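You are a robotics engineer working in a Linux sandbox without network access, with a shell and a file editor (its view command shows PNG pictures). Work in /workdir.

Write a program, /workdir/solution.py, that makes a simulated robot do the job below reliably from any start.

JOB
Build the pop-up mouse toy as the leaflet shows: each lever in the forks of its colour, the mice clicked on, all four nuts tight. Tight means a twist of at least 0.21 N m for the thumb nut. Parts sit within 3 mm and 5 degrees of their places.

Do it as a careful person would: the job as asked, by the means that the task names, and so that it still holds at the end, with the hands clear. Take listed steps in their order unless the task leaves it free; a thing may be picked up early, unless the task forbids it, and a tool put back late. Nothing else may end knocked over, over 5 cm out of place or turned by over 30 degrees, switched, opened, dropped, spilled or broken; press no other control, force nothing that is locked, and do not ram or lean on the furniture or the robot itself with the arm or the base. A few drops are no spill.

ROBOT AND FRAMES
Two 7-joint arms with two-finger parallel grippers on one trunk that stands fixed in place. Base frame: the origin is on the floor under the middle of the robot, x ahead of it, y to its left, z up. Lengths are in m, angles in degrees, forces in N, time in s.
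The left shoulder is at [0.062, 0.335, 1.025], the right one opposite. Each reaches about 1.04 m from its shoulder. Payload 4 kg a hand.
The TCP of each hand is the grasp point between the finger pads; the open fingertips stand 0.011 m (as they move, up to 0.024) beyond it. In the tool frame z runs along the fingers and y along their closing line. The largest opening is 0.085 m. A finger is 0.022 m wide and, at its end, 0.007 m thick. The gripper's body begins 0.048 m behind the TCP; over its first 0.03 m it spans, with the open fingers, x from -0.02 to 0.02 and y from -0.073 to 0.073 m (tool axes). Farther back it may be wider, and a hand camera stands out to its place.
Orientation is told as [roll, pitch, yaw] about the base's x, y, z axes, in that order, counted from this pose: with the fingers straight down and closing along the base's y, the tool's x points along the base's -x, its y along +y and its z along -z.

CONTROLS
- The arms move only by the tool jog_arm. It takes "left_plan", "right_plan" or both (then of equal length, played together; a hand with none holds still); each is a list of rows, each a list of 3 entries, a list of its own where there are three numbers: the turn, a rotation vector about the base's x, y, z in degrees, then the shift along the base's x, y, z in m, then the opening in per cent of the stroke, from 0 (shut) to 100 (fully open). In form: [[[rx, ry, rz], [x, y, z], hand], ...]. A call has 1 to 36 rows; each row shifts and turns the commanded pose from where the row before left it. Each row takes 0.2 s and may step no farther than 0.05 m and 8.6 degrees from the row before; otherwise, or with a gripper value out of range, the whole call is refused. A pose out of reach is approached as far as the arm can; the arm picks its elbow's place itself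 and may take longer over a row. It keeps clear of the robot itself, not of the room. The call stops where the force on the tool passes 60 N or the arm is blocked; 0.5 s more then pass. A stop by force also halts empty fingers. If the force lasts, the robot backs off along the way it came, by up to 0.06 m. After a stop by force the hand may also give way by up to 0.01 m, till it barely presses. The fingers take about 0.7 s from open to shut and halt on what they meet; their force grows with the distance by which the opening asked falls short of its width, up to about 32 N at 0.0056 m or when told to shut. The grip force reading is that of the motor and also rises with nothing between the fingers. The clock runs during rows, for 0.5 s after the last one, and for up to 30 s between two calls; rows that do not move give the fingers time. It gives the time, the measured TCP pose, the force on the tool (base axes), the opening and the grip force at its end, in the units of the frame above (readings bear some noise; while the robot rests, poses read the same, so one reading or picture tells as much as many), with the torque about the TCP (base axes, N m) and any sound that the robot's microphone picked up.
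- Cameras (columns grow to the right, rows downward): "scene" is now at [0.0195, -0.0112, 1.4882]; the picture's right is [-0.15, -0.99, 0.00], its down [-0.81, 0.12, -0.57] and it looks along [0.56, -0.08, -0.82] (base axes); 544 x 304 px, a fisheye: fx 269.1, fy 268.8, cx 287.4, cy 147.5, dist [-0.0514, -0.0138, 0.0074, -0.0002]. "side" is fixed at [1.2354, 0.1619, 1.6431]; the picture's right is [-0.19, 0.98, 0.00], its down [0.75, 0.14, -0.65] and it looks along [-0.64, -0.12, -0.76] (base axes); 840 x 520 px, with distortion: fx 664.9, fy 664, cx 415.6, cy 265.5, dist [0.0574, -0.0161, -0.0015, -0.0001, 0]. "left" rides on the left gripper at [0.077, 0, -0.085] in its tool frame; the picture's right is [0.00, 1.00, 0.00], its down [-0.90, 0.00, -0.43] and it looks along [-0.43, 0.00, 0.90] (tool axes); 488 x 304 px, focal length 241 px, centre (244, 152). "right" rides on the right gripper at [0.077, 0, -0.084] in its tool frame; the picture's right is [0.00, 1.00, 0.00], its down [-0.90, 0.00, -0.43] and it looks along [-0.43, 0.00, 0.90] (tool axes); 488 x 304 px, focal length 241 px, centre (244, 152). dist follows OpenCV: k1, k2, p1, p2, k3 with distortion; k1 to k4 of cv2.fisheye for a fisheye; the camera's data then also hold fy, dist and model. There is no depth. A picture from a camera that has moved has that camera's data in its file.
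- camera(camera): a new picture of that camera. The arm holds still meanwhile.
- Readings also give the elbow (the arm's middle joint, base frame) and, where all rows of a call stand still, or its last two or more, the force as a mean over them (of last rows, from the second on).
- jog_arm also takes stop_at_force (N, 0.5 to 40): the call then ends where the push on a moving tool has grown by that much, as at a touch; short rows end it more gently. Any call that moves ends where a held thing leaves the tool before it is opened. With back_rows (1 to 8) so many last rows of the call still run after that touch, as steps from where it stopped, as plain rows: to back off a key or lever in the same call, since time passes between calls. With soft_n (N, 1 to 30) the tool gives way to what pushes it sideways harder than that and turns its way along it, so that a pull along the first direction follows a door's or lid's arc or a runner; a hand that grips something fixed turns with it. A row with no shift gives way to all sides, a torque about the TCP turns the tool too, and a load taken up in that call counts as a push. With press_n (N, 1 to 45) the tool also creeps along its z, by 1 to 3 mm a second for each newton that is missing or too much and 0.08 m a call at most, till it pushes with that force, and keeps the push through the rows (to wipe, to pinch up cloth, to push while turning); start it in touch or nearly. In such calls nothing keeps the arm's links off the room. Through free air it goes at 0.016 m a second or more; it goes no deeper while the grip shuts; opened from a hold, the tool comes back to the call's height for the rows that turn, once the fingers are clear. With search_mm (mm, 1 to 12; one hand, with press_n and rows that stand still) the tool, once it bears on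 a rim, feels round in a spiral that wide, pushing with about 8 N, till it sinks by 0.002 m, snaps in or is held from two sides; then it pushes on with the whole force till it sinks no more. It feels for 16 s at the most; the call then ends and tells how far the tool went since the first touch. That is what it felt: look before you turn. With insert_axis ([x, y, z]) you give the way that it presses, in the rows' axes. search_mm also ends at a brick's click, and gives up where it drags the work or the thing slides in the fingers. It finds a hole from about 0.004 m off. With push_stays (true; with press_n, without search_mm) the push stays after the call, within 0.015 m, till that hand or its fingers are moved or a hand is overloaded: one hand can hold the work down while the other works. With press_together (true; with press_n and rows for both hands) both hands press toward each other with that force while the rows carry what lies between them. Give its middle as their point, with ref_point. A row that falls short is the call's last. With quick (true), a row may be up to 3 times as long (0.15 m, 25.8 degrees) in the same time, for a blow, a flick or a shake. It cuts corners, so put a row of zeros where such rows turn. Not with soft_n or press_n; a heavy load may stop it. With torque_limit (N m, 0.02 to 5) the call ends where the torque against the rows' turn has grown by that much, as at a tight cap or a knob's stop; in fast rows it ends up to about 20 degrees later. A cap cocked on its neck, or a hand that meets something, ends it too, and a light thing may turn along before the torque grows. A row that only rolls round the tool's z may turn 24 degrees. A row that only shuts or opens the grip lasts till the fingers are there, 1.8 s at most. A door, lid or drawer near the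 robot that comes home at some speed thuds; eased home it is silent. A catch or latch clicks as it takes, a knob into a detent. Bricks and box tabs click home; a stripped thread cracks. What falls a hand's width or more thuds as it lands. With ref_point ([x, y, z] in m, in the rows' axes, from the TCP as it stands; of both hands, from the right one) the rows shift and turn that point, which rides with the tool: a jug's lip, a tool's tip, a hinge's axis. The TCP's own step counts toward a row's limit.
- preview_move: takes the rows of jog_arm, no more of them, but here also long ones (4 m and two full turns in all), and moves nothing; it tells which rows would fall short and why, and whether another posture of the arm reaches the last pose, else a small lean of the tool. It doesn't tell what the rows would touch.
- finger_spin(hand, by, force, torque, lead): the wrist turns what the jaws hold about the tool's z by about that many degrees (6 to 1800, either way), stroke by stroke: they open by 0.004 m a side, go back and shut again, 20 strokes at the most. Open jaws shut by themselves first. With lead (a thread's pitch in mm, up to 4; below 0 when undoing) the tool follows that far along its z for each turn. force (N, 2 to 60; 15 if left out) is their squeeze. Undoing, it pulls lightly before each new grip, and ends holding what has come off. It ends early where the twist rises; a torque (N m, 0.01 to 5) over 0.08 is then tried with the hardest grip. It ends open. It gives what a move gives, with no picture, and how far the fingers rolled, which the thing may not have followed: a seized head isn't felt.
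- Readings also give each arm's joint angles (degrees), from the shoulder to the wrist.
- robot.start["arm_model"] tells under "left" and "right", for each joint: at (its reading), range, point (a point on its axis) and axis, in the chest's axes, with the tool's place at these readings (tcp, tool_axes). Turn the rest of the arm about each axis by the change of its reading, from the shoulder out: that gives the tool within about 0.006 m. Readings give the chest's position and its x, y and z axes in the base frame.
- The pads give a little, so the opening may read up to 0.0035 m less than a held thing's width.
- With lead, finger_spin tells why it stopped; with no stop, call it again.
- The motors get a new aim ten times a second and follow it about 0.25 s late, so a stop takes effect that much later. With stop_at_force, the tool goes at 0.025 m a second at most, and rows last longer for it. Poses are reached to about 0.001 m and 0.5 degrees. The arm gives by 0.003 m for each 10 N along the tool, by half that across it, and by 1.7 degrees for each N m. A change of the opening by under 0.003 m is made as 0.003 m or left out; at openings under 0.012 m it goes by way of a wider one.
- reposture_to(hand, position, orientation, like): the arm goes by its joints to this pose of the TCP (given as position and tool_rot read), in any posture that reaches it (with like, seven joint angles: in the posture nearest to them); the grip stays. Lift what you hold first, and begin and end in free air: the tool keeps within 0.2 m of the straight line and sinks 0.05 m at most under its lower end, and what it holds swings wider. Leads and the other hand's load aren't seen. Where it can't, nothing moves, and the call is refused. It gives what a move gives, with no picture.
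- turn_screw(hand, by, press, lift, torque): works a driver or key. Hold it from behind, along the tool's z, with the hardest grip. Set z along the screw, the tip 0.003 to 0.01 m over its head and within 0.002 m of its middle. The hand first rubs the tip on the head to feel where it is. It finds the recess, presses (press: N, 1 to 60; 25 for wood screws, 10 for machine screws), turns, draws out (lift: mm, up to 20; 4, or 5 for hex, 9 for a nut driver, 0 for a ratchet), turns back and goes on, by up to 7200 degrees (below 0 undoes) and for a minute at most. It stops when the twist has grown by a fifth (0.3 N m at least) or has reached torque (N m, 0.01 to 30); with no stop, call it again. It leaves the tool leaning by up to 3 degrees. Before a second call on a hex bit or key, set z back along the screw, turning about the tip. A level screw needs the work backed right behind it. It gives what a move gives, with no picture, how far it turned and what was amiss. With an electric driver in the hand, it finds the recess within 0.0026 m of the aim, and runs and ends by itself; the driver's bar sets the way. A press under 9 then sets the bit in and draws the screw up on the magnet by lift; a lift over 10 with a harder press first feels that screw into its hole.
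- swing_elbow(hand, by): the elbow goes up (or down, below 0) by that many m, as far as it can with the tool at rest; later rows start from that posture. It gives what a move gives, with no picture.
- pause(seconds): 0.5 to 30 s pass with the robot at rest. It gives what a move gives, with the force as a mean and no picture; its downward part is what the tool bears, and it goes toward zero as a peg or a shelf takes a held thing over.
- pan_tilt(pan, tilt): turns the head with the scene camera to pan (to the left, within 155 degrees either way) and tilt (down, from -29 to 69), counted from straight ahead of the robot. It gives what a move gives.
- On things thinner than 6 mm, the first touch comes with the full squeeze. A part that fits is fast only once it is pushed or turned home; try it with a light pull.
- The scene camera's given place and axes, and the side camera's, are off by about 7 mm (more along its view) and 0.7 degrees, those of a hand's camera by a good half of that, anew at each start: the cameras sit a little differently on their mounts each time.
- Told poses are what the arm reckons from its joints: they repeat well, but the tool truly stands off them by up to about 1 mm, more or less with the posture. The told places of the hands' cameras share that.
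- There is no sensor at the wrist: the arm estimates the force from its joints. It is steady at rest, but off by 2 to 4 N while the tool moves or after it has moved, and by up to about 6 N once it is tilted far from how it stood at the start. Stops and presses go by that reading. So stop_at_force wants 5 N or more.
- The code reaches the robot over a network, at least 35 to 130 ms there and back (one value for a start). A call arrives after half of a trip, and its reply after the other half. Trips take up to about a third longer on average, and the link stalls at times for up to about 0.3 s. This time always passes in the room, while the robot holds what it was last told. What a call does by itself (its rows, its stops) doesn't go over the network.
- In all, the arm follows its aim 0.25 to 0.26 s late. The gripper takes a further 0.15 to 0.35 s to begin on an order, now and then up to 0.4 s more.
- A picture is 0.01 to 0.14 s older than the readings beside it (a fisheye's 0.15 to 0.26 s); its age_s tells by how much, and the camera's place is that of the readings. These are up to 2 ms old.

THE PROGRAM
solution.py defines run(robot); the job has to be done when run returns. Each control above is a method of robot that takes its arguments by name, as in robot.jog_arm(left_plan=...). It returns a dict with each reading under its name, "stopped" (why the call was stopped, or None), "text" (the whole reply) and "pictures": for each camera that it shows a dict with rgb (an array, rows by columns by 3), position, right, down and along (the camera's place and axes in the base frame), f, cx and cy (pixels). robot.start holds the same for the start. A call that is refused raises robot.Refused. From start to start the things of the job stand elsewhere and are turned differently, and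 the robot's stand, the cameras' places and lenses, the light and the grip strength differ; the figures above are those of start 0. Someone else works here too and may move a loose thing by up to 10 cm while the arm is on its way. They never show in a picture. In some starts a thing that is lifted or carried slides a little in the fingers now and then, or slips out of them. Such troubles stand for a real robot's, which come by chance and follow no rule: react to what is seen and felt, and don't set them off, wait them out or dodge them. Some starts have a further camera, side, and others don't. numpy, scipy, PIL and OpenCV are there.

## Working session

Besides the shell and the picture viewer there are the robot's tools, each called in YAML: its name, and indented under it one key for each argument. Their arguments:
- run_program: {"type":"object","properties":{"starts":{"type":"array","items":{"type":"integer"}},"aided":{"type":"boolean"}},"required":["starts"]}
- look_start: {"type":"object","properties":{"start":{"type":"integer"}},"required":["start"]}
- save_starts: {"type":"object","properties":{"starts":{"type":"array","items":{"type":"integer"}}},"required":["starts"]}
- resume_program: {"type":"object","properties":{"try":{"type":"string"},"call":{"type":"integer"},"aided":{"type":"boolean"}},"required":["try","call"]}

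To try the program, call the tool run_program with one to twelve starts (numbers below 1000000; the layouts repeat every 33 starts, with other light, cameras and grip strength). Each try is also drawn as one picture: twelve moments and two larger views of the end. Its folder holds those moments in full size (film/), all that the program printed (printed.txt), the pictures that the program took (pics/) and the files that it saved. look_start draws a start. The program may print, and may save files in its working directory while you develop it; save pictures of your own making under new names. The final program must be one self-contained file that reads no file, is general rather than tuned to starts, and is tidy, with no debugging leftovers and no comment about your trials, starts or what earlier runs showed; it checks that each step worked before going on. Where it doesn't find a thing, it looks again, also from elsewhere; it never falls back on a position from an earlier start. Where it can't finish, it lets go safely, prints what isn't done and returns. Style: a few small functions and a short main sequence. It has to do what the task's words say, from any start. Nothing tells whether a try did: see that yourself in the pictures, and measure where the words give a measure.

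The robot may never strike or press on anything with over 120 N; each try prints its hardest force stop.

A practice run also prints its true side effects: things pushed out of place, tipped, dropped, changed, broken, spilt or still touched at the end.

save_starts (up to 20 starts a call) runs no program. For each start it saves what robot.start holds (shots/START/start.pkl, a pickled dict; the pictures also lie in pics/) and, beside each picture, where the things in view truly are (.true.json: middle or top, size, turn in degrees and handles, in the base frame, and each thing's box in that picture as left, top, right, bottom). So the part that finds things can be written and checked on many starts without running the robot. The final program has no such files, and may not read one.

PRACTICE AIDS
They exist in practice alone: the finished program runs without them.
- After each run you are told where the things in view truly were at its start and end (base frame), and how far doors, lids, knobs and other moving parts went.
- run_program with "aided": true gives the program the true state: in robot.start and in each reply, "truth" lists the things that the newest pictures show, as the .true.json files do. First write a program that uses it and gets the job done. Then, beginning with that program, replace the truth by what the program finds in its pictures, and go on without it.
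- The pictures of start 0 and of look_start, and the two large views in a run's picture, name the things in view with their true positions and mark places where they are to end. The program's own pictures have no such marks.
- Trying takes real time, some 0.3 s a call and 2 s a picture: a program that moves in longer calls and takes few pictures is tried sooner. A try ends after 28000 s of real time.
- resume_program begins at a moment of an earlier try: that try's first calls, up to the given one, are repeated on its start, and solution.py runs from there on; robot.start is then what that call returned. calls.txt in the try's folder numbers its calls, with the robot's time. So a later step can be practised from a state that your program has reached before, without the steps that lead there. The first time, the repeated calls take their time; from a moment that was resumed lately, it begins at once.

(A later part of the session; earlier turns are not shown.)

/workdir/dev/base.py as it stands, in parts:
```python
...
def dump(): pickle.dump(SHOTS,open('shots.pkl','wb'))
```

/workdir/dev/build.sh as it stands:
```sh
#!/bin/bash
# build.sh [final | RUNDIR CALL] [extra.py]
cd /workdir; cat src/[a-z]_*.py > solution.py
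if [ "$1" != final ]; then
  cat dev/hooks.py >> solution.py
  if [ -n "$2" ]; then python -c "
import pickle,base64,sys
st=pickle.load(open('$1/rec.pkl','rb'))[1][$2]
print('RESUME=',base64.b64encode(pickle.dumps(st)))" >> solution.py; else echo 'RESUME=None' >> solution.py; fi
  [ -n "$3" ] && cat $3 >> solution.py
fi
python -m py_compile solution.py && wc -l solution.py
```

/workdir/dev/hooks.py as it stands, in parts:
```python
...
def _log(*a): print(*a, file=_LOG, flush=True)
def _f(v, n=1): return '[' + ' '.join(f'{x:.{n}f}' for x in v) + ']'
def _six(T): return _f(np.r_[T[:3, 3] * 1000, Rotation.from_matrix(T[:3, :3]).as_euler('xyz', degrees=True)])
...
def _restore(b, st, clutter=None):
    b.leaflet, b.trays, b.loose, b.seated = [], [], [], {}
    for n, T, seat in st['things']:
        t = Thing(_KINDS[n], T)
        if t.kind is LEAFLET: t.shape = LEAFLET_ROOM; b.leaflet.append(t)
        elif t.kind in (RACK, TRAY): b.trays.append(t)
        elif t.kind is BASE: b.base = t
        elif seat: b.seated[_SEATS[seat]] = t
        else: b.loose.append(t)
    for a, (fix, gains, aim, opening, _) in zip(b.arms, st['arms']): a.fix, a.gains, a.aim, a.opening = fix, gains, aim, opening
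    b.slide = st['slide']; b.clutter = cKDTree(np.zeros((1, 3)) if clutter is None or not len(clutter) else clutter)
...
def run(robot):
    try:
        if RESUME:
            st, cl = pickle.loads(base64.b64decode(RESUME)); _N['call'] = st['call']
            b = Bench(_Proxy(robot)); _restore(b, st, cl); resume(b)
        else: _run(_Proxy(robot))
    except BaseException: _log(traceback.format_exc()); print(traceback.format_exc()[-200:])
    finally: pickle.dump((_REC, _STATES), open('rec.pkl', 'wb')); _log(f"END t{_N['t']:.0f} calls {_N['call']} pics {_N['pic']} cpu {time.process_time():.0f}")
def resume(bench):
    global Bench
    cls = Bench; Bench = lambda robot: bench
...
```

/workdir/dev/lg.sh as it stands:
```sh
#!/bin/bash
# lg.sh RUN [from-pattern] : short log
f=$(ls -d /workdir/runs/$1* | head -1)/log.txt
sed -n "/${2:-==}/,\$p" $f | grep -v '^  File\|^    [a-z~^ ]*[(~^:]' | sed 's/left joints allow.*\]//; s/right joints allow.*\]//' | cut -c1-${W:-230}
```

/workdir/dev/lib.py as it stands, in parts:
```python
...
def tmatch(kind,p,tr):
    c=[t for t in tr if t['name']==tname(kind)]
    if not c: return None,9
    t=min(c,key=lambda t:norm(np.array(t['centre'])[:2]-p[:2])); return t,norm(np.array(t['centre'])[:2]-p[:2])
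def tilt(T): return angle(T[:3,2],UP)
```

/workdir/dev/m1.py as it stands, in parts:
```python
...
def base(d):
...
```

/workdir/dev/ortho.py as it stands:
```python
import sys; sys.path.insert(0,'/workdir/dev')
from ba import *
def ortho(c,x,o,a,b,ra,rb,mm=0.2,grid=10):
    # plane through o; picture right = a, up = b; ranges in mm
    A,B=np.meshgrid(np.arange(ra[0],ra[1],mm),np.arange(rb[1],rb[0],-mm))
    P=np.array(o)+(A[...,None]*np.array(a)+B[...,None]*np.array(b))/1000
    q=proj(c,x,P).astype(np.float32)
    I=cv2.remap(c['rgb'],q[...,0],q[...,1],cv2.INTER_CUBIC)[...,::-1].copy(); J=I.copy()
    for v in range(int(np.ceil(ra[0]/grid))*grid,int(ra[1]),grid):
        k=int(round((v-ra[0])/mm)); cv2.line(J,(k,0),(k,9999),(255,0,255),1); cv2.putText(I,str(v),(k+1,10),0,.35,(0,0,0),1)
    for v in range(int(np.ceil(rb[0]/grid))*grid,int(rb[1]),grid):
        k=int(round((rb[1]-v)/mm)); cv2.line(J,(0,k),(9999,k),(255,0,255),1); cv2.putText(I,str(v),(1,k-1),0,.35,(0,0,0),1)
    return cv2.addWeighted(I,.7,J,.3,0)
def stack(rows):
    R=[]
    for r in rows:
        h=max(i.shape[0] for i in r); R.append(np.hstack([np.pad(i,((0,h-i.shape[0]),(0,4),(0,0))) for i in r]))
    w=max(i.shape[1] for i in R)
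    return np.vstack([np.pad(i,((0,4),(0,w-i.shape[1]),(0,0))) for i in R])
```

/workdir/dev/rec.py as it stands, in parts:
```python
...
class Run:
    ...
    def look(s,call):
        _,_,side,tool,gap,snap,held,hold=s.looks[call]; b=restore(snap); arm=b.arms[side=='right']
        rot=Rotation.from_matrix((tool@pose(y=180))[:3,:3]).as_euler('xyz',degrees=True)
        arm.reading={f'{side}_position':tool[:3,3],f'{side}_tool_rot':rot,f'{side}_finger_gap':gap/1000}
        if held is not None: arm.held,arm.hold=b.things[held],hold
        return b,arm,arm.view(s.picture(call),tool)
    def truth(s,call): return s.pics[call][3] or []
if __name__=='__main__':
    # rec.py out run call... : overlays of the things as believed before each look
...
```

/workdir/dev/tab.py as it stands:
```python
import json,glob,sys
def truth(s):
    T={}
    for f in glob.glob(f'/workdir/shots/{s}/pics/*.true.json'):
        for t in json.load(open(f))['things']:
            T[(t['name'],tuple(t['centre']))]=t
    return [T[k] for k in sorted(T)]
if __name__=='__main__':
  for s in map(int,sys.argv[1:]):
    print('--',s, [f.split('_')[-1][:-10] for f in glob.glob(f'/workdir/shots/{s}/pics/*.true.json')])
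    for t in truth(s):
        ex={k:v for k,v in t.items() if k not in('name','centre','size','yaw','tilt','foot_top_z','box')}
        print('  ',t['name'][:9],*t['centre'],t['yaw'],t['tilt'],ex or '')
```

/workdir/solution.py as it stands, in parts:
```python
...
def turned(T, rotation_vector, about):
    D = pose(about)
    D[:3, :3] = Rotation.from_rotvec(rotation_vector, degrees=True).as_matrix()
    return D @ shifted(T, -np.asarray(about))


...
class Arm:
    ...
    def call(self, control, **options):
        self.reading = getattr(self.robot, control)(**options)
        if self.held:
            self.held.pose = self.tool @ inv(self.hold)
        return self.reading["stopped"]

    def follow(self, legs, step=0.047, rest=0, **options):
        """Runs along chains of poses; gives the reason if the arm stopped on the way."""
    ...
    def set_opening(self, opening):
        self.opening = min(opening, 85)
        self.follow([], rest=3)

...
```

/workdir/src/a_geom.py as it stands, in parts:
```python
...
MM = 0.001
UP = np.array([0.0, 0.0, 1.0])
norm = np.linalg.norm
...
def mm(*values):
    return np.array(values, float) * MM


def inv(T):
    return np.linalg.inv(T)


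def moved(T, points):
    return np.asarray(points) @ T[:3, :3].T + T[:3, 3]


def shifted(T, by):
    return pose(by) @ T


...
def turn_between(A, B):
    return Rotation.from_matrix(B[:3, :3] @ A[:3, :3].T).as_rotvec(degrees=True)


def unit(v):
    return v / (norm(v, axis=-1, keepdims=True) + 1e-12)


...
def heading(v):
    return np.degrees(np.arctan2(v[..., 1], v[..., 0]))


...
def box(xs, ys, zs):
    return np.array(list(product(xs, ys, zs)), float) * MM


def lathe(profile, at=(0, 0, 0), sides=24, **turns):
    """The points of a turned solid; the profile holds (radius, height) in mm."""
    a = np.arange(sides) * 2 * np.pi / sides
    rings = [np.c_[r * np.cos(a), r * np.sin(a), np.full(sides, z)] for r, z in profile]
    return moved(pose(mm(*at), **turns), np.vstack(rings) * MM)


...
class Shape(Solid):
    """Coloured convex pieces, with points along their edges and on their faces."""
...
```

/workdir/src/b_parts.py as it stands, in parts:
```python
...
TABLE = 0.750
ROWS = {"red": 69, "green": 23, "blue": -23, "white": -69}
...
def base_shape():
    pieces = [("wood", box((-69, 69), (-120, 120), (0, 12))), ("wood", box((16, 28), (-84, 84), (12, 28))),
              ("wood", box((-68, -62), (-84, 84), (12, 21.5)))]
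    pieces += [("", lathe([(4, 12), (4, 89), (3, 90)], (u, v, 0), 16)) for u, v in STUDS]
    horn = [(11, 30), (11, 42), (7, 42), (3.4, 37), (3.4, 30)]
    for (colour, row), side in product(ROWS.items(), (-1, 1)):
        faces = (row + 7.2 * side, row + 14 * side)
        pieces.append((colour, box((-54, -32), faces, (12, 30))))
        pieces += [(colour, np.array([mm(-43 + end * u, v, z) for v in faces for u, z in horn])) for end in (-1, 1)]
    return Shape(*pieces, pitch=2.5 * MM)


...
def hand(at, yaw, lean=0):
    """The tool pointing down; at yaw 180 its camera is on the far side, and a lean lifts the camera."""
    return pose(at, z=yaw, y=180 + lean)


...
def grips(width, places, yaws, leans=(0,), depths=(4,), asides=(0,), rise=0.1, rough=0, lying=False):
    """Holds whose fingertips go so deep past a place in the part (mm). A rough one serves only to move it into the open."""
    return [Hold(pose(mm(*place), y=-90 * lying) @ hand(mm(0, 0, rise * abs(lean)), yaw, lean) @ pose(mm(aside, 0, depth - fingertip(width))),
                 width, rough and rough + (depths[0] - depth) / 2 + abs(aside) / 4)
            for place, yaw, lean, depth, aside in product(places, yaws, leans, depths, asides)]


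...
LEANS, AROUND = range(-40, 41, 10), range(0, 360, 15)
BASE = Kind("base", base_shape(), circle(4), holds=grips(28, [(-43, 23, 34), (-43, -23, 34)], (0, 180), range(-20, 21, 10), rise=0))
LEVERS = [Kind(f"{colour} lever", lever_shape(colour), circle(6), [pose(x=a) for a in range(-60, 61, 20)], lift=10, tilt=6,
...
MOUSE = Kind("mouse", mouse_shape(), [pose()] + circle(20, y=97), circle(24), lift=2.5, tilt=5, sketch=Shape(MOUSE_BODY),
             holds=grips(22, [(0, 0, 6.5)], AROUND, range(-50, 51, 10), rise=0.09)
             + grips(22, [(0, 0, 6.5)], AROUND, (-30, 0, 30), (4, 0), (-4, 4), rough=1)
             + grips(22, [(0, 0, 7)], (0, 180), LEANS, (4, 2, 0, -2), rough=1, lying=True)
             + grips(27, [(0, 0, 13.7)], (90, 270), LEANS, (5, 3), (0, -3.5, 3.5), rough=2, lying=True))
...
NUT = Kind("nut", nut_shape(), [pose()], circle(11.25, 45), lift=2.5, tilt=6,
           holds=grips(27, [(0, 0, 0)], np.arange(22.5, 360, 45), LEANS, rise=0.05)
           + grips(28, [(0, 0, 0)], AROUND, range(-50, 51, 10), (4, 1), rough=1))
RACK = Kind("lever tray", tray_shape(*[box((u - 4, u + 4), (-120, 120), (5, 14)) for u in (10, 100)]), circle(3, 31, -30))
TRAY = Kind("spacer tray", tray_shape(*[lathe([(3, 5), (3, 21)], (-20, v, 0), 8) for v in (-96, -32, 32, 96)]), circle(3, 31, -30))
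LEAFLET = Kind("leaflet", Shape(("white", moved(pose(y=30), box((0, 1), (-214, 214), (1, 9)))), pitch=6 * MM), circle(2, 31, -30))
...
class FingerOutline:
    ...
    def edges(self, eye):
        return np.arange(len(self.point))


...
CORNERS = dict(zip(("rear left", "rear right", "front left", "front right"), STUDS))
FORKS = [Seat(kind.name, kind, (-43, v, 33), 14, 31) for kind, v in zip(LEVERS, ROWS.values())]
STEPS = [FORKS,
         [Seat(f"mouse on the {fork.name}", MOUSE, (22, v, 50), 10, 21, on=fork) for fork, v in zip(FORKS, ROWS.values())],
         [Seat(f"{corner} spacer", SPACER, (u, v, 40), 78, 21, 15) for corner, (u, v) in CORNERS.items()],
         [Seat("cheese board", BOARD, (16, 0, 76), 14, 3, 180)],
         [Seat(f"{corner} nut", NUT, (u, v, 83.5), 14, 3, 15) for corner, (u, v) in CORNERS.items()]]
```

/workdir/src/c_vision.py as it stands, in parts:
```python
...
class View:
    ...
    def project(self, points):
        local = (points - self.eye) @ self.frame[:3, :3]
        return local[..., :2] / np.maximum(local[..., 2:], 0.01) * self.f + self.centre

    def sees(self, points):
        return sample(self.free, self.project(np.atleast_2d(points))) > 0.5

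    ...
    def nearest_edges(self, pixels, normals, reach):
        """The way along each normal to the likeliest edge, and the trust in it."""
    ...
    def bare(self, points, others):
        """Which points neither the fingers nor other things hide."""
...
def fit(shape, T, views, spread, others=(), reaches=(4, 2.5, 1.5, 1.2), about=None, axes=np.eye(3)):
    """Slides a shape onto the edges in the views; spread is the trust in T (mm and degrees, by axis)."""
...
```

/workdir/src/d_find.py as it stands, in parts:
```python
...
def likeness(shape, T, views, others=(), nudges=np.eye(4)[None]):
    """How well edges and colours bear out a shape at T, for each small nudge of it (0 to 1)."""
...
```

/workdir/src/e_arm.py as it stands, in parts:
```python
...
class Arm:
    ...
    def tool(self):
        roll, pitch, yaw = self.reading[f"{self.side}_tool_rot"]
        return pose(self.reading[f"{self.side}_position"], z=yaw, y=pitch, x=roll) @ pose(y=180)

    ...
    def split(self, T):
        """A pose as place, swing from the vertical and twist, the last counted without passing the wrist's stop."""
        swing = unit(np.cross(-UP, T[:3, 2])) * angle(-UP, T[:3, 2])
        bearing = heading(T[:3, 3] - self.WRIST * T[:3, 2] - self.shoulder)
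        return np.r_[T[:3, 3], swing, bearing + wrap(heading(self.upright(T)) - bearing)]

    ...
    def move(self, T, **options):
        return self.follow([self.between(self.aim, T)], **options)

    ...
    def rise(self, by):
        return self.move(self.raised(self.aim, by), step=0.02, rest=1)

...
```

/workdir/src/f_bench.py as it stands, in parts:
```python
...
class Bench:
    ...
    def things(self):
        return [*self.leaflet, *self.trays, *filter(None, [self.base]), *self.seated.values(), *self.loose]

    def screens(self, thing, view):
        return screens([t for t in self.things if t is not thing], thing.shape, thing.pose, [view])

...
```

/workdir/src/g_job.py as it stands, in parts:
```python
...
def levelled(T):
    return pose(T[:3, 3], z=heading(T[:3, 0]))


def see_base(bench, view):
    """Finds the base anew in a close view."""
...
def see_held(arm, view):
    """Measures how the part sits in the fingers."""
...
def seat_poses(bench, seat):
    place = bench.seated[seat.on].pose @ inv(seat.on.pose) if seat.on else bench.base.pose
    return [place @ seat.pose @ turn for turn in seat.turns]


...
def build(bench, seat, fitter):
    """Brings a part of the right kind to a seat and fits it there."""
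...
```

View /tmp/d.png

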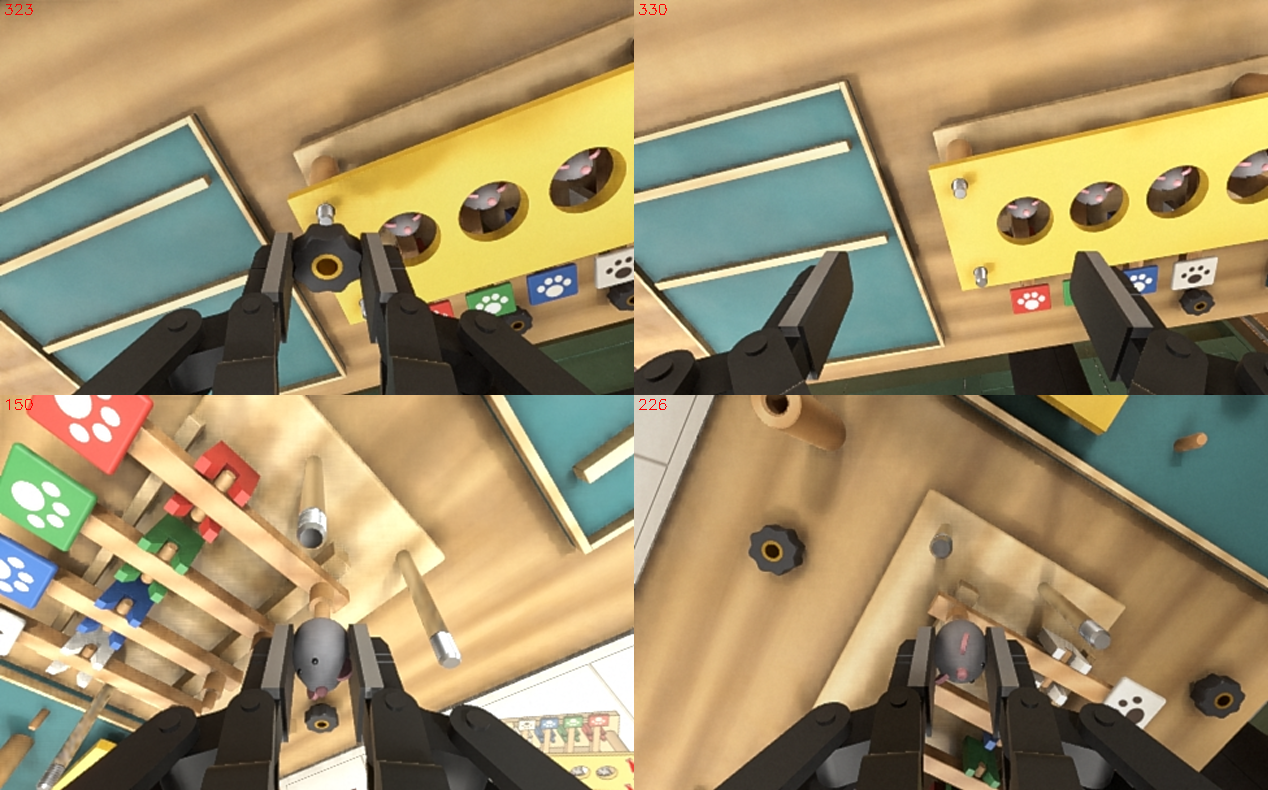

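```bash
cd /workdir/dev && export OMP_NUM_THREADS=1 OPENBLAS_NUM_THREADS=1 && cat > refine.py <<'EOF'
from rec import *
def base_p(p):
    g=type('P',(),p)
    pieces = [("wood", box((g.u0, g.u1), (-g.v, g.v), (0, g.top))), ("wood", box((g.r0, g.r1), (-g.rv, g.rv), (g.top, g.rz))),
              ("wood", box((g.f0, g.f1), (-g.fv, g.fv), (g.top, g.fz)))]
    pieces += [("", lathe([(g.sr, g.top), (g.sr, g.sz-1), (g.sr-1, g.sz)], (u, v, 0), 16)) for u in (g.su0,g.su1) for v in (g.sv,-g.sv)]
    horn = [(g.hw, g.nz), (g.hw, g.hz), (g.hf, g.hz), (g.hn, g.hk), (g.hn, g.nz)]
    for (colour, row), side in product(ROWS.items(), (-1, 1)):
        row=row*g.pitch/46; faces = (row + g.gi * side, row + g.go * side)
        pieces.append((colour, box((g.fu-g.hw, g.fu+g.hw), faces, (g.top, g.nz))))
        pieces += [(colour, np.array([mm(g.fu + end * u, v, z) for v in faces for u, z in horn])) for end in (-1, 1)]
    return pieces
P0=dict(u0=-69,u1=69,v=120,top=14,r0=16,r1=28,rv=84,rz=29,f0=-68,f1=-62,fv=84,fz=22.5,sr=4,sz=90,su0=-18,su1=50,sv=104,hw=11,nz=31,hz=43,hf=7,hn=3.4,hk=38,pitch=46,gi=7.2,go=14,fu=-43)
def jac(fn,P,pitch):
    pieces=fn(P); S=Shape(*pieces,pitch=pitch); C=np.vstack([p for _,p in pieces]); D=[]
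    for k in P: D.append((np.vstack([p for _,p in fn({**P,k:P[k]+.01})])-C)/.01)
    D=np.array(D); W=np.zeros((len(S.point),len(P),3))
    # each edge point lies between two corners of one hull
    for i,(p,a) in enumerate(zip(S.point,S.along)):
        r=C-p; t=r@a; on=np.flatnonzero(norm(r-t[:,None]*a,axis=1)<2e-6)
        lo=on[t[on]<0]; hi=on[t[on]>0]
        if len(lo) and len(hi):
            l=lo[t[lo].argmax()]; h=hi[t[hi].argmin()]; w=-t[l]/(t[h]-t[l]); W[i]=(1-w)*D[:,l]+w*D[:,h]
    return S,W
def refine(fn,P,data,pitch,spread,iters=3,prior=1.0,fixed=()):
    names=list(P); x0=np.array([P[k] for k in names],float)
    for it in range(iters):
        S,W=jac(fn,P,pitch); n=len(names); H=np.diag([1e6 if k in fixed else 1/prior**2 for k in names]); b=H@(x0-np.array([P[k] for k in names])); sc=[]
        for view,T,others in data:
            T1=fit(S,T,[view],spread,others,(2.5,1.5,1.2)); sc.append(likeness(S,T1,[view],others)[0])
            k=S.edges(moved(inv(T1),view.eye)); k=k[view.bare(moved(T1,S.point[k]),others)]; pts=moved(T1,S.point[k]); px=view.project(pts)
            nr=unit(view.project(pts+1e-4*S.along[k]@T1[:3,:3].T)-px)[:,::-1]*[1,-1]; way,tr=view.nearest_edges(px,nr,1.5)
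            depth=(pts-view.eye)@view.frame[:3,2]; pull=np.c_[nr*view.f,-((px-view.centre)*nr).sum(1)]@view.frame[:3,:3].T/depth[:,None]
            about=moved(T1,S.middle); Jp=np.c_[pull*MM,np.cross(pts-about,pull)*np.pi/180]; Js=np.einsum('nkd,nd->nk',W[k]@T1[:3,:3].T,pull)
            w=tr/(1+(way/.6)**2)*.1; A=(Jp.T*w)@Jp+np.diag(1/np.array(spread,float)**2); B=(Jp.T*w)@Js
            cur=np.r_[(about-moved(T,S.middle))/MM,turn_between(T,T1)]; gp=(Jp.T*w)@way-cur/np.array(spread,float)**2
            H+=(Js.T*w)@Js-B.T@np.linalg.solve(A,B); b+=(Js.T*w)@way-B.T@np.linalg.solve(A,gp)
        d=np.linalg.solve(H,b); P={k:round(P[k]+v,2) for k,v in zip(names,d)}
        print(f'{np.mean(sc):.3f}',{k:float(v) for k,v in P.items()},flush=True)
    return P
if __name__=='__main__':
    data=[]
    for rn in ('011_start104','011_start101'):
        r=Run(rn)
        for c in sorted(r.looks):
            b,arm,v=r.look(c)
            if norm((arm.tool-b.base.pose)[:2,3])<.14 and len(b.seated)<12:
                T=levelled(b.base.pose); T[2,3]=TABLE; data.append((v,T,b.screens(b.base,v)))
    print(len(data))
    refine(base_p,P0,data,2.5*MM,(3,3,.7,.3,.3,2),iters=4,fixed=('top','sz'))
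EOF
python refine.py
```

```text
64
0.630 {'u0': -68.12, 'u1': 68.66, 'v': 119.05, 'top': 14.0, 'r0': 16.17, 'r1': 27.99, 'rv': 83.43, 'rz': 29.23, 'f0': -67.39, 'f1': -61.47, 'fv': 83.54, 'fz': 22.89, 'sr': 3.95, 'sz': 90.0, 'su0': -17.66, 'su1': 49.95, 'sv': 103.41, 'hw': 10.98, 'nz': 31.32, 'hz': 43.41, 'hf': 6.86, 'hn': 3.4, 'hk': 38.33, 'pitch': 45.71, 'gi': 7.21, 'go': 13.92, 'fu': -42.56}
0.620 {'u0': -67.97, 'u1': 68.59, 'v': 118.87, 'top': 14.0, 'r0': 16.18, 'r1': 27.98, 'rv': 83.38, 'rz': 29.26, 'f0': -67.35, 'f1': -61.45, 'fv': 83.51, 'fz': 22.91, 'sr': 3.94, 'sz': 90.0, 'su0': -17.66, 'su1': 49.94, 'sv': 103.39, 'hw': 11.0, 'nz': 31.31, 'hz': 43.5, 'hf': 6.82, 'hn': 3.4, 'hk': 38.34, 'pitch': 45.69, 'gi': 7.24, 'go': 13.92, 'fu': -42.55}
0.623 {'u0': -67.93, 'u1': 68.57, 'v': 118.85, 'top': 14.0, 'r0': 16.19, 'r1': 27.98, 'rv': 83.38, 'rz': 29.25, 'f0': -67.36, 'f1': -61.46, 'fv': 83.52, 'fz': 22.89, 'sr': 3.94, 'sz': 90.0, 'su0': -17.68, 'su1': 49.95, 'sv': 103.42, 'hw': 11.01, 'nz': 31.28, 'hz': 43.51, 'hf': 6.81, 'hn': 3.4, 'hk': 38.31, 'pitch': 45.7, 'gi': 7.27, 'go': 13.92, 'fu': -42.56}
0.623 {'u0': -67.91, 'u1': 68.57, 'v': 118.85, 'top': 14.0, 'r0': 16.19, 'r1': 27.98, 'rv': 83.39, 'rz': 29.24, 'f0': -67.37, 'f1': -61.46, 'fv': 83.53, 'fz': 22.88, 'sr': 3.94, 'sz': 90.0, 'su0': -17.68, 'su1': 49.95, 'sv': 103.43, 'hw': 11.02, 'nz': 31.25, 'hz': 43.51, 'hf': 6.8, 'hn': 3.4, 'hk': 38.28, 'pitch': 45.7, 'gi': 7.29, 'go': 13.93, 'fu': -42.56}
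```

```bash
cd /workdir && export OMP_NUM_THREADS=1 OPENBLAS_NUM_THREADS=1 && python - <<'EOF'
p='src/b_parts.py'; s=open(p).read()
s=s.replace("box((-69, 69), (-120, 120), (0, 12))), (\"wood\", box((16, 28), (-84, 84), (12, 28))","box((-68.7, 68.7), (-119.7, 119.7), (0, 14))), (\"wood\", box((16, 28), (-84, 84), (14, 29))")
s=s.replace("(-84, 84), (12, 21.5))","(-84, 84), (14, 22.5))").replace("lathe([(4, 12), (4, 89)","lathe([(4, 14), (4, 89)")
s=s.replace("horn = [(11, 30), (11, 42), (7, 42), (3.4, 37), (3.4, 30)]","horn = [(11, 31), (11, 43.2), (6.9, 43.2), (3.4, 38), (3.4, 31)]").replace("faces, (12, 30))","faces, (14, 31))")
s=s.replace("(-43, v, 33), 14","(-43, v, 34), 14").replace("(22, v, 50), 10","(22, v, 51), 10").replace("(u, v, 40), 78","(u, v, 42), 76").replace("(16, 0, 76), 14","(16, 0, 70), 20").replace("(u, v, 83.5), 14","(u, v, 85.5), 12")
s=s.replace("[(-43, 23, 34), (-43, -23, 34)]","[(-43, 23, 35), (-43, -23, 35)]")
s=s.replace('''holds=grips(27, [(0, 0, 0)], np.arange(22.5, 360, 45), LEANS, rise=0.05)
           + grips(28, [(0, 0, 0)], AROUND''','''holds=grips(29, [(0, 0, 0)], AROUND, LEANS, rise=0.05)
           + grips(29, [(0, 0, 0)], AROUND''')
open(p,'w').write(s)
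EOF
cd dev; cat > bias.py <<'EOF'
from rec import *
rows=[]
for rn in sys.argv[1:]:
    r=Run(rn)
    for c in sorted(r.looks):
        b,arm,v=r.look(c); tr=r.truth(c)
        for t in b.things:
            if t.kind in(RACK,TRAY,LEAFLET) or norm(t.middle-arm.tool[:3,3])>.16 or not (v.sees(t.middle)[0] or t is arm.held): continue
            tt,d=tmatch(t.kind,t.middle,tr)
            if d>.003 or (t.kind is MOUSE and tilt(t.pose)>20): continue
            o=b.screens(t,v); T=shifted(t.pose,tt['centre']-t.middle)
            T=fit(t.shape,T,[v],(3,3,3,2,2,3),o,(2.5,1.5,1.2,1.2)); sc=likeness(t.shape,T,[v],o)[0]
            if sc<.55: continue
            p=moved(T,t.shape.middle); q=np.array(tt['centre'])
            rows.append((rn,arm.side,t.kind.name.split()[-1],t is arm.held,moved(inv(v.frame),p),moved(inv(v.frame),q),inv(arm.tool)@v.frame,turn_between(levelled(T),T)@v.frame[:3,:3] if tt['tilt']==0 else None))
pickle.dump(rows,open('/tmp/bias.pkl','wb'))
EOF
python bias.py 011_start104 011_start101 011_start100; cat > bias2.py <<'EOF'
from lib import *
rows=pickle.load(open('/tmp/bias.pkl','rb'))
import collections
for key in (lambda r:(r[2],r[3]),lambda r:(r[0],r[1])):
    G=collections.defaultdict(list)
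    for r in rows: G[key(r)].append(r)
    for k,g in sorted(G.items()):
        e=np.array([(r[4]-r[5])*1000 for r in g]); print(k,len(g),'cam err',e.mean(0),'sd',e.std(0),'at',(np.mean([r[5] for r in g],0)*1000).round(0),'rot',np.mean([r[7] for r in g if r[7] is not None and r[2] in('base','board')] or [np.zeros(3)],0))
EOF
python bias2.py
```

```text
('base', False) 42 cam err [ 0.29 -0.32  0.58] sd [0.47 0.55 0.75] at [ -2.   4. 172.] rot [0.05 0.15 0.07]
('board', False) 9 cam err [ 0.18 -0.21  0.15] sd [0.54 0.87 0.74] at [ 60. -14. 176.] rot [0.   0.06 0.04]
('board', True) 2 cam err [ 0.44 -0.58  0.8 ] sd [0.05 0.59 0.8 ] at [ 31.  44. 136.] rot [0.04 0.13 0.06]
('lever', False) 135 cam err [-0.13 -0.1   1.9 ] sd [0.96 0.67 1.06] at [-30.  20. 185.] rot [0. 0. 0.]
('lever', True) 16 cam err [0.3  0.02 0.82] sd [0.33 0.55 0.63] at [  2.  56. 132.] rot [0. 0. 0.]
('mouse', False) 59 cam err [ 0.22  0.34 -0.14] sd [0.5  0.57 1.03] at [-14. -12. 161.] rot [0. 0. 0.]
('mouse', True) 12 cam err [0.07 0.37 0.02] sd [0.35 0.61 0.64] at [  2.  26. 120.] rot [0. 0. 0.]
('nut', False) 29 cam err [ 0.23  0.6  -1.03] sd [1.07 0.47 0.83] at [ -2. -22. 168.] rot [0. 0. 0.]
('nut', True) 1 cam err [ 0.91 -0.39 -0.47] sd [0. 0. 0.] at [  3.  24. 129.] rot [0. 0. 0.]
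('spacer', False) 41 cam err [ 0.28 -0.35  0.7 ] sd [0.47 0.61 1.07] at [ 10. -17. 178.] rot [0. 0. 0.]
('spacer', True) 8 cam err [0.16 0.12 1.27] sd [0.41 0.46 1.11] at [  0.  19. 134.] rot [0. 0. 0.]
('011_start100', 'left') 15 cam err [-0.03  0.68 -1.17] sd [1.32 0.32 0.38] at [  9. -15. 161.] rot [0. 0. 0.]
('011_start101', 'left') 89 cam err [-0.1  -0.55  1.5 ] sd [0.63 0.53 1.05] at [-11.  18. 166.] rot [0.03 0.11 0.06]
('011_start101', 'right') 67 cam err [ 0.02 -0.47  1.42] sd [0.56 0.45 1.22] at [-11.  -9. 179.] rot [ 0.12 -0.15 -0.06]
('011_start104', 'left') 79 cam err [0.72 0.36 0.45] sd [0.6  0.55 1.21] at [ -3.  23. 173.] rot [-0.    0.29  0.14]
('011_start104', 'right') 104 cam err [-0.12  0.38  0.5 ] sd [0.75 0.5  1.38] at [-21.  -2. 171.] rot [0.06 0.1  0.05]
```

```bash
cd /workdir && python - <<'EOF'
p='dev/build.sh'; s=open(p).read()
s=s.replace("st=pickle.load(open('$1/rec.pkl','rb'))[1][$2]","""rec,sts=pickle.load(open('$1/rec.pkl','rb')); lk={e[1]:e for e in rec if e[0]=='look'}
st=(*sts[$2],None) if $2 in sts else (lk[$2][5],None,(lk[$2][2],lk[$2][3],lk[$2][4],lk[$2][6],lk[$2][7]))""")
open(p,'w').write(s)
p='dev/hooks.py'; s=open(p).read()
s=s.replace("st, cl = pickle","st, cl, lk = pickle").replace("_restore(b, st, cl); resume(b)","""_restore(b, st, cl)
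            rd = robot.pause(seconds=0.5); _N['call'] += 1
            for a in b.arms:
                a.reading = rd
                if lk and a.side == lk[0] and lk[3] is not None: a.held, a.hold, a.width, a.origin = b.things[lk[3]], lk[4], round(lk[2]), None
            resume(b)""")
s=s.replace("a.fix, a.gains, a.aim, a.opening = fix, gains, aim, opening","a.fix, a.gains, a.aim, a.opening = fix, gains, aim, opening")
open(p,'w').write(s)
EOF
cat > /tmp/x.py <<'EOF'
def resume(bench):
    arm=bench.arms[0]; seat=STEPS[4][0]
    for t in bench.seated.values(): t.pose=shifted(t.pose,UP*.001)
    view=arm.look(); see_held(arm,view); see_base(bench,view)
    tgt=min(seat_poses(bench,seat),key=lambda T:norm(T-arm.held.pose))
    T=levelled(tgt)@arm.hold; T=hand(T[:3,3],heading(T[:3,0])+180)
    _log('T',_six(T))
    for dx,dy in [(0,0),(1,0),(2,0),(3,0),(-1,0),(-2,0),(1,1),(1,-1),(1,2),(1,-2),(2,1),(2,-1),(0,1),(0,-1)]:
        P=shifted(T,mm(dx,dy,0))
        arm.move(shifted(P,UP*.015),step=.01,rest=2)
        arm.move(shifted(P,UP*.006),step=.001,stop_at_force=5)
        _log('RES',dx,dy,_f((arm.tool-T)[:3,3]*1000))
        arm.rise(.004)
    arm.move(shifted(T,UP*.04),rest=2); view=arm.look(); see_held(arm,view); see_base(bench,view)
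EOF
dev/build.sh runs/011_start104 323 /tmp/x.py
```

```text
1430 solution.py
```

resume_program:
  try: "011_start104"
  call: 323
  aided: true

```text
start 104: the program ran to its end; ended at 751 s after 46 calls; force stops 0; side effects: toy nut1 is still touched; picture: runs/012_start104/film.png
truly, at the start (base frame, m): toy base middle [0.631, -0.044, 0.795], turned -90.0 degrees; red paddle lever middle [0.654, 0.233, 0.78], turned -90.0 degrees; green paddle lever middle [0.577, 0.42, 0.775], turned -9.0 degrees; blue paddle lever middle [0.654, 0.169, 0.78], turned -90.0 degrees; white paddle lever middle [0.654, 0.297, 0.78], turned -90.0 degrees; wooden spacer middle [0.766, -0.16, 0.778], turned 124.0 degrees; wooden spacer middle [0.59, -0.313, 0.783], turned -90.0 degrees; wooden spacer middle [0.59, -0.377, 0.783], turned -90.0 degrees; wooden spacer middle [0.586, -0.532, 0.778], turned 136.0 degrees; cheese board middle [0.685, -0.345, 0.775], turned -90.0 degrees; mouse head middle [0.767, 0.454, 0.76], turned -158.0 degrees; mouse head middle [0.52, 0.297, 0.768], turned -90.0 degrees; mouse head middle [0.436, 0.316, 0.76], turned -144.0 degrees; mouse head middle [0.773, 0.084, 0.761], turned 68.0 degrees; thumb nut middle [0.548, -0.311, 0.762], turned 61.0 degrees; thumb nut middle [0.764, -0.086, 0.757], turned 170.0 degrees
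truly, at the end (base frame, m): toy base middle [0.633, -0.04, 0.795], turned -91.0 degrees; red paddle lever middle [0.6, 0.029, 0.795], turned -91.0 degrees; green paddle lever middle [0.6, -0.018, 0.795], turned -92.0 degrees; blue paddle lever middle [0.599, -0.063, 0.795], turned -91.0 degrees; white paddle lever middle [0.599, -0.108, 0.795], turned -91.0 degrees; wooden spacer middle [0.685, 0.063, 0.792], turned 163.0 degrees; wooden spacer middle [0.683, -0.145, 0.792], turned -68.0 degrees; wooden spacer middle [0.616, 0.064, 0.792], turned -40.0 degrees; wooden spacer middle [0.614, -0.144, 0.792], turned 157.0 degrees; cheese board middle [0.65, -0.041, 0.824], turned -91.0 degrees; mouse head middle [0.655, -0.11, 0.817], turned -82.0 degrees; mouse head middle [0.656, -0.02, 0.814], turned -97.0 degrees; mouse head middle [0.655, -0.064, 0.815], turned -86.0 degrees; mouse head middle [0.656, 0.027, 0.815], turned -91.0 degrees; thumb nut middle [0.547, -0.311, 0.762], turned 61.0 degrees; thumb nut middle [0.685, 0.062, 0.874], turned 178.0 degrees
```

```bash
cd /workdir; dev/lg.sh 012 . | grep 'RES\|^see\|^T\|Error' ; dev/lg.sh 012 . | grep stop_at | cut -c1-130
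```

```text
see_held [686.5 62.2 867.8 -0.7 -1.2 -0.7] d[0.6 0.2 -0.2][-0.6 -1.5 0.2] score 0.68 err[0.5 -0.8 0.8] yaw89.3 tilt 1.4/0
see_base [634.0 -41.7 750.0 -0.3 -0.2 -1.0] d[0.1 -0.5 -0.5][-0.2 -0.2 -0.0] err[-0.2 -0.5 0.0] yaw0.0 tilt 0.3/0
T [685.2 61.7 855.0 180.0 0.0 -23.6]
RES 0 0 [0.1 0.2 8.4]
RES 1 0 [1.3 -0.1 12.9]
RES 2 0 [2.2 0.5 13.0]
RES 3 0 [3.2 -0.3 12.9]
RES -1 0 [-1.1 0.1 13.0]
RES -2 0 [-2.1 -0.1 13.0]
RES 1 1 [0.9 0.9 11.9]
RES 1 -1 [1.4 -1.1 13.0]
RES 1 2 [0.7 2.1 8.4]
RES 1 -2 [0.7 -1.9 13.0]
RES 2 1 [1.9 0.9 11.8]
RES 2 -1 [2.3 -1.0 13.0]
RES 0 1 [0.3 1.2 8.4]
RES 0 -1 [-0.3 -1.1 12.9]
see_held [685.7 61.2 875.2 -0.9 -1.7 -1.3] d[-0.2 -0.3 0.1][-0.1 -0.2 -0.2] score 0.68 err[0.7 -0.8 1.2] yaw90.7 tilt 2.0/1
see_base [633.4 -41.6 750.1 -0.3 -0.2 -0.7] d[-0.6 0.0 0.1][0.0 0.0 0.3] err[0.2 -1.4 0.1] yaw0.3 tilt 0.3/0
  #327 t691 jog_ar l 10 {'stop_at_force': 5} p[685.3 61.9 863.4] r[0.1 0.1 156.1] F[0.7 -0.8 5.7] M[0.21 0.44 0.11] g28.7 q[18 63 
  #330 t696 jog_ar l 10 {'stop_at_force': 5} p[686.5 61.6 867.9] r[-0.1 0.1 156.1] F[0.5 -1.8 1.7] M[0.42 0.12 -0.03] g28.7 q[19 6
  #333 t700 jog_ar l 10 {'stop_at_force': 5} p[687.4 62.2 868.0] r[0.2 -0.3 156.6] F[1.4 -0.7 0.9] M[0.22 0.38 -0.04] g28.7 q[19 6
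  #336 t704 jog_ar l 10 {'stop_at_force': 5} p[688.4 61.4 867.9] r[-0.1 0.1 156.1] F[1.5 -0.2 1.0] M[0.14 0.37 -0.02] g28.7 q[19 6
  #339 t709 jog_ar l 10 {'stop_at_force': 5} p[684.1 61.8 868.0] r[-0.1 0.1 156.6] F[1.1 -0.7 1.3] M[0.20 0.23 0.04] g28.7 q[19 62
  #342 t713 jog_ar l 10 {'stop_at_force': 5} p[683.1 61.6 868.0] r[0.2 0.1 156.1] F[0.8 -1.3 1.4] M[0.14 0.25 -0.02] g28.7 q[19 62
  #345 t717 jog_ar l 10 {'stop_at_force': 5} p[686.1 62.6 866.9] r[-0.1 -0.3 156.6] F[0.1 0.0 1.5] M[0.09 0.16 -0.08] g28.7 q[19 6
  #348 t722 jog_ar l 10 {'stop_at_force': 5} p[686.6 60.6 868.0] r[0.2 0.0 156.1] F[-0.7 -0.5 2.3] M[0.07 0.05 0.06] g28.7 q[19 63
  #351 t726 jog_ar l 10 {'stop_at_force': 5} p[685.9 63.8 863.4] r[0.1 -0.2 156.6] F[-0.6 0.0 2.9] M[-0.06 0.33 -0.02] g28.7 q[19 
  #354 t731 jog_ar l 10 {'stop_at_force': 5} p[685.9 59.8 868.0] r[-0.1 0.3 156.1] F[0.7 -0.7 0.5] M[0.29 0.15 -0.03] g28.7 q[19 6
  #357 t735 jog_ar l 10 {'stop_at_force': 5} p[687.1 62.6 866.8] r[0.2 -0.1 156.6] F[-0.2 -0.8 1.8] M[0.16 0.04 0.06] g28.7 q[19 6
  #360 t740 jog_ar l 10 {'stop_at_force': 5} p[687.5 60.7 868.0] r[-0.2 -0.1 156.3] F[0.2 -1.1 2.0] M[0.23 0.31 -0.09] g28.7 q[19 
  #363 t744 jog_ar l 10 {'stop_at_force': 5} p[685.5 62.9 863.4] r[0.1 0.1 156.3] F[1.0 -0.2 5.9] M[0.26 0.41 0.18] g28.7 q[19 62 
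  #366 t748 jog_ar l 10 {'stop_at_force': 5} p[684.9 60.6 867.9] r[-0.2 -0.1 156.3] F[1.9 -0.7 2.8] M[0.12 0.49 -0.05] g28.7 q[19 
```

```bash
cd /workdir && ls -la --time-style=full-iso runs/012_start104/log.txt runs/012_start104/solution.py | cut -c30-; cat > /tmp/x.py <<'EOF'
def resume(bench):
    arm=bench.arms[0]; seat=STEPS[4][0]
    for t in bench.seated.values(): t.pose=shifted(t.pose,UP*.001)
    view=arm.look(); see_held(arm,view); see_base(bench,view)
    tgt=min(seat_poses(bench,seat),key=lambda T:norm(T-arm.held.pose))
    T=levelled(tgt)@arm.hold; T=hand(T[:3,3],heading(T[:3,0])+180)
    P=shifted(T,mm(.2,1,0))
    arm.move(shifted(P,UP*.015),step=.01,rest=2)
    arm.move(shifted(P,UP*.003),step=.001,stop_at_force=5)
    for k in range(4):
        st=arm.call('finger_spin',hand='left',by=1800,lead=1.25,torque=.3); print({k:v for k,v in arm.reading.items() if not k.startswith(('left_','right_','chest','head','truth','pictures'))}['text'][-300:], [k for k in arm.reading if not k.startswith(('left_','right_'))])
        if st: break
    arm.aim=arm.tool; arm.held=None
    arm.set_opening(0)
    for lim in (.15,.22,.3):
        arm.follow([[turned(arm.aim,[0,0,-15],arm.aim[:3,3])]],torque_limit=lim); _log(arm.reading['text'][:200])
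        arm.set_opening(36); arm.set_opening(0)
    arm.set_opening(40); arm.rise(.05); arm.set_opening(85); view=arm.look(); see_base(bench,view); _log([t for t in _N['truth'] if 'nut' in t['name']])
EOF
dev/build.sh runs/011_start104 323 /tmp/x.py
```

```text
8 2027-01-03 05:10:38.334113497 +0000 runs/012_start104/log.txt
0 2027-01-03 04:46:23.028121197 +0000 runs/012_start104/solution.py
1434 solution.py
```

resume_program:
  try: "011_start104"
  call: 323
  aided: true

```text
start 104: the program ran to its end; ended at 897 s after 21 calls; force stops 0; side effects: none; picture: runs/013_start104/film.png
truly, at the start (base frame, m): toy base middle [0.631, -0.044, 0.795], turned -90.0 degrees; red paddle lever middle [0.654, 0.233, 0.78], turned -90.0 degrees; green paddle lever middle [0.577, 0.42, 0.775], turned -9.0 degrees; blue paddle lever middle [0.654, 0.169, 0.78], turned -90.0 degrees; white paddle lever middle [0.654, 0.297, 0.78], turned -90.0 degrees; wooden spacer middle [0.766, -0.16, 0.778], turned 124.0 degrees; wooden spacer middle [0.59, -0.313, 0.783], turned -90.0 degrees; wooden spacer middle [0.59, -0.377, 0.783], turned -90.0 degrees; wooden spacer middle [0.586, -0.532, 0.778], turned 136.0 degrees; cheese board middle [0.685, -0.345, 0.775], turned -90.0 degrees; mouse head middle [0.767, 0.454, 0.76], turned -158.0 degrees; mouse head middle [0.52, 0.297, 0.768], turned -90.0 degrees; mouse head middle [0.436, 0.316, 0.76], turned -144.0 degrees; mouse head middle [0.773, 0.084, 0.761], turned 68.0 degrees; thumb nut middle [0.548, -0.311, 0.762], turned 61.0 degrees; thumb nut middle [0.764, -0.086, 0.757], turned 170.0 degrees
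truly, at the end (base frame, m): toy base middle [0.634, -0.04, 0.795], turned -91.0 degrees; red paddle lever middle [0.601, 0.029, 0.795], turned -92.0 degrees; green paddle lever middle [0.6, -0.017, 0.795], turned -91.0 degrees; blue paddle lever middle [0.6, -0.062, 0.795], turned -91.0 degrees; white paddle lever middle [0.599, -0.108, 0.795], turned -91.0 degrees; wooden spacer middle [0.685, 0.063, 0.792], turned 163.0 degrees; wooden spacer middle [0.683, -0.145, 0.792], turned -68.0 degrees; wooden spacer middle [0.618, 0.064, 0.792], turned -39.0 degrees; wooden spacer middle [0.615, -0.143, 0.792], turned 157.0 degrees; cheese board middle [0.65, -0.04, 0.824], turned -91.0 degrees; mouse head middle [0.655, -0.109, 0.817], turned -82.0 degrees; mouse head middle [0.656, -0.018, 0.814], turned -96.0 degrees; mouse head middle [0.656, -0.063, 0.815], turned -87.0 degrees; mouse head middle [0.657, 0.027, 0.815], turned -91.0 degrees; thumb nut middle [0.547, -0.311, 0.762], turned 61.0 degrees; thumb nut middle [0.685, 0.063, 0.835], turned 159.0 degrees
gap: 0.0409
right_finger_force: 0.1
right_joint angles: [-33.0, 16.4, 1.7, 95.9, -0.5, 67.5, 9.7]
right_elbow: [0.157, -0.3991, 1.4281]
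chest position: [0.0, -0.0001, 1.0248]
chest axes: [[1.0, 0.0, 0.0], [0.0, 1.0, 0.0], [0.0, 0.0, 1.0]]
head pan, tilt: [17.0, 65.5]
fingers rolled: 890.0
strokes: 6 ['stopped', 'text', 't', 'chest position', 'chest axes', 'head pan, tilt', 'fingers rolled', 'strokes', 'truth', 'pictures']
gap: 0.0409
right_finger_force: 0.1
right_joint angles: [-33.0, 16.4, 1.7, 95.9, -0.5, 67.5, 9.7]
right_elbow: [0.157, -0.3991, 1.4281]
chest position: [0.0, -0.0001, 1.0248]
chest axes: [[1.0, 0.0, 0.0], [0.0, 1.0, 0.0], [0.0, 0.0, 1.0]]
head pan, tilt: [17.0, 65.5]
fingers rolled: 720.0
strokes: 5 ['stopped', 'text', 't', 'chest position', 'chest axes', 'head pan, tilt', 'fingers rolled', 'strokes', 'truth', 'pictures']
0, 16.4, 1.7, 95.9, -0.5, 67.5, 9.7]
right_elbow: [0.157, -0.3991, 1.4281]
chest position: [0.0, -0.0001, 1.0248]
chest axes: [[1.0, 0.0, 0.0], [0.0, 1.0, 0.0], [0.0, 0.0, 1.0]]
head pan, tilt: [17.0, 65.5]
fingers rolled: 552.0
strokes: 6
stopped: the twist at the wrist rose to the torque asked for ['stopped', 'text', 't', 'chest position', 'chest axes', 'head pan, tilt', 'fingers rolled', 'strokes', 'truth', 'pictures']
```

```bash
cd /workdir; W=400 dev/lg.sh 013 . | sed 's/ q\[[^]]*\]//' | cut -c1-330
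```

```text
see_held [686.6 62.0 867.6 -0.6 -0.9 -0.8] d[0.7 0.0 -0.4][-0.5 -1.2 0.1] score 0.67 err[0.6 -1.0 0.6] yaw89.2 tilt 1.1/0
    settle base 0.69 0.6s
see_base [634.1 -42.1 751.0 -0.4 0.2 -1.0] d[0.3 -1.0 0.4][-0.2 0.1 -0.0] err[0.3 -0.9 1.0] yaw0.0 tilt 0.4/0
  #326 t689 jog_ar l 5  p[685.8 62.9 870.9] r[-0.1 0.2 156.6] F[0.6 -1.7 1.0] M[0.21 0.26 -0.08] g28.7  
  #327 t692 jog_ar l 14 {'stop_at_force': 5} p[685.7 62.5 863.3] r[0.2 0.0 156.6] F[1.5 -1.2 0.9] M[0.21 0.41 -0.02] g28.7 STOP stopped in row 14 (left hand): the force on the tool changed by as much as was asked; the commanded pose now lies on the row's line, as far along as the tool got  | stopped in row 14 (left hand): the fo
  #328 t754 finger l  {'by': 1800, 'lead': 1.25, 'torque': 0.3} p[685.8 62.5 860.7] r[-0.3 0.1 -14.0] F[0.1 -1.4 1.2] M[0.14 0.12 -0.02] g42.9  fingers rolled: 890.0 | strokes: 6
  #329 t814 finger l  {'by': 1800, 'lead': 1.25, 'torque': 0.3} p[685.4 62.5 859.3] r[0.3 -0.4 -13.8] F[0.7 -1.7 0.7] M[0.34 0.10 -0.12] g42.2  fingers rolled: 720.0 | strokes: 5
  #330 t877 finger l  {'by': 1800, 'lead': 1.25, 'torque': 0.3} p[685.7 62.4 858.0] r[-0.7 0.1 147.2] F[0.3 -2.0 2.1] M[0.39 0.15 -0.01] g43.2 STOP the twist at the wrist rose to the torque asked for fingers rolled: 552.0 | strokes: 6 | stopped: the twist at the wrist rose to the torque asked for
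  #331 t879 jog_ar l 3  p[685.7 62.4 858.0] r[-0.6 0.1 147.2] F[0.5 -1.7 2.3] M[0.21 0.35 0.09] g28.1  
  #332 t880 jog_ar l 2 {'torque_limit': 0.15} p[685.7 62.4 858.0] r[-0.5 0.1 146.3] F[1.3 -1.3 1.5] M[0.20 0.19 -0.25] g28.1 STOP stopped in row 2 (left hand): the torque grew by the amount asked; the commanded pose is now the measured one  | stopped in row 2 (left hand): the torque grew by the amount asked; the commanded pose i
t: 879.9
left_position: [0.6857, 0.0624, 0.858]
left_tool_rot: [-0.5, 0.1, 146.3]
left_wrist_force: [1.3, -1.3, 1.5]
left_moment: [0.2, 0.19, -0.25]
left_finger_gap: 0.0281
left_finger_force: 33.6
lef
  #333 t882 jog_ar l 3  p[685.7 62.5 858.1] r[-0.5 0.1 146.9] F[0.6 -1.7 1.4] M[0.31 0.11 0.06] g36.0  
  #334 t883 jog_ar l 3  p[685.7 62.5 858.1] r[-0.5 0.1 146.9] F[1.3 -1.6 1.4] M[0.35 0.22 0.15] g28.1  
  #335 t884 jog_ar l 2 {'torque_limit': 0.22} p[685.7 62.4 858.1] r[-0.4 0.1 145.1] F[1.8 -0.9 1.9] M[0.10 0.28 -0.44] g28.1 STOP stopped in row 2 (left hand): the torque grew by the amount asked; the commanded pose is now the measured one  | stopped in row 2 (left hand): the torque grew by the amount asked; the commanded pose i
t: 884.0
left_position: [0.6857, 0.0624, 0.8581]
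left_tool_rot: [-0.4, 0.1, 145.1]
left_wrist_force: [1.8, -0.9, 1.9]
left_moment: [0.1, 0.28, -0.44]
left_finger_gap: 0.0281
left_finger_force: 33.3
le
  #336 t886 jog_ar l 3  p[685.7 62.5 858.1] r[-0.4 0.1 145.8] F[1.5 -1.0 2.0] M[0.06 0.28 -0.05] g36.0  
  #337 t887 jog_ar l 3  p[685.7 62.4 858.1] r[-0.4 0.1 145.7] F[1.1 -1.4 2.4] M[0.34 0.14 -0.17] g28.1  
  #338 t888 jog_ar l 2 {'torque_limit': 0.3} p[685.7 62.4 858.1] r[-0.3 0.1 144.1] F[1.7 -0.2 2.4] M[0.14 0.30 -0.33] g28.1 STOP stopped in row 2 (left hand): the torque grew by the amount asked; the commanded pose is now the measured one  | stopped in row 2 (left hand): the torque grew by the amount asked; the commanded pose is
t: 888.1
left_position: [0.6857, 0.0624, 0.8581]
left_tool_rot: [-0.3, 0.1, 144.1]
left_wrist_force: [1.7, -0.2, 2.4]
left_moment: [0.14, 0.3, -0.33]
left_finger_gap: 0.0281
left_finger_force: 33.5
le
  #339 t890 jog_ar l 3  p[685.7 62.4 858.1] r[-0.3 0.1 144.7] F[1.0 -0.4 2.3] M[0.14 0.24 -0.05] g36.0  
  #340 t891 jog_ar l 3  p[685.7 62.4 858.2] r[-0.3 0.1 144.7] F[1.2 -0.7 2.4] M[0.41 0.08 -0.11] g28.1  
  #341 t893 jog_ar l 3  p[685.7 62.4 858.2] r[-0.3 0.1 144.7] F[0.9 -0.3 2.3] M[0.14 0.24 -0.05] g39.9  
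  #342 t894 jog_ar l 5  p[685.5 62.6 908.6] r[-0.3 0.1 144.7] F[0.5 -1.6 0.9] M[0.29 0.19 -0.10] g39.9  
  #343 t896 jog_ar l 3  p[685.5 62.6 908.4] r[-0.3 0.1 144.7] F[0.5 -1.6 0.8] M[0.29 0.18 -0.10] g85.1  
    settle base 0.80 0.8s
see_base [633.5 -41.3 750.3 -0.0 0.2 -0.8] d[-0.6 0.8 -0.7][0.3 -0.0 0.2] err[-0.4 -1.3 0.3] yaw0.2 tilt 0.2/0
[{'name': 'thumb nut', 'centre': [0.547, -0.311, 0.762], 'size': [0.029, 0.029, 0.015], 'yaw': 61.0, 'tilt': 0, 'foot_top_z': [0.755, 0.77]}, {'name': 'thumb nut', 'centre': [0.685, 0.063, 0.835], 'size': [0.029, 0.029, 0.015], 'yaw': 159.0, 'tilt': 0, 'foot_top_z': [0.828, 0.843]}]
END t896 calls 344 pics 2 cpu 4
```

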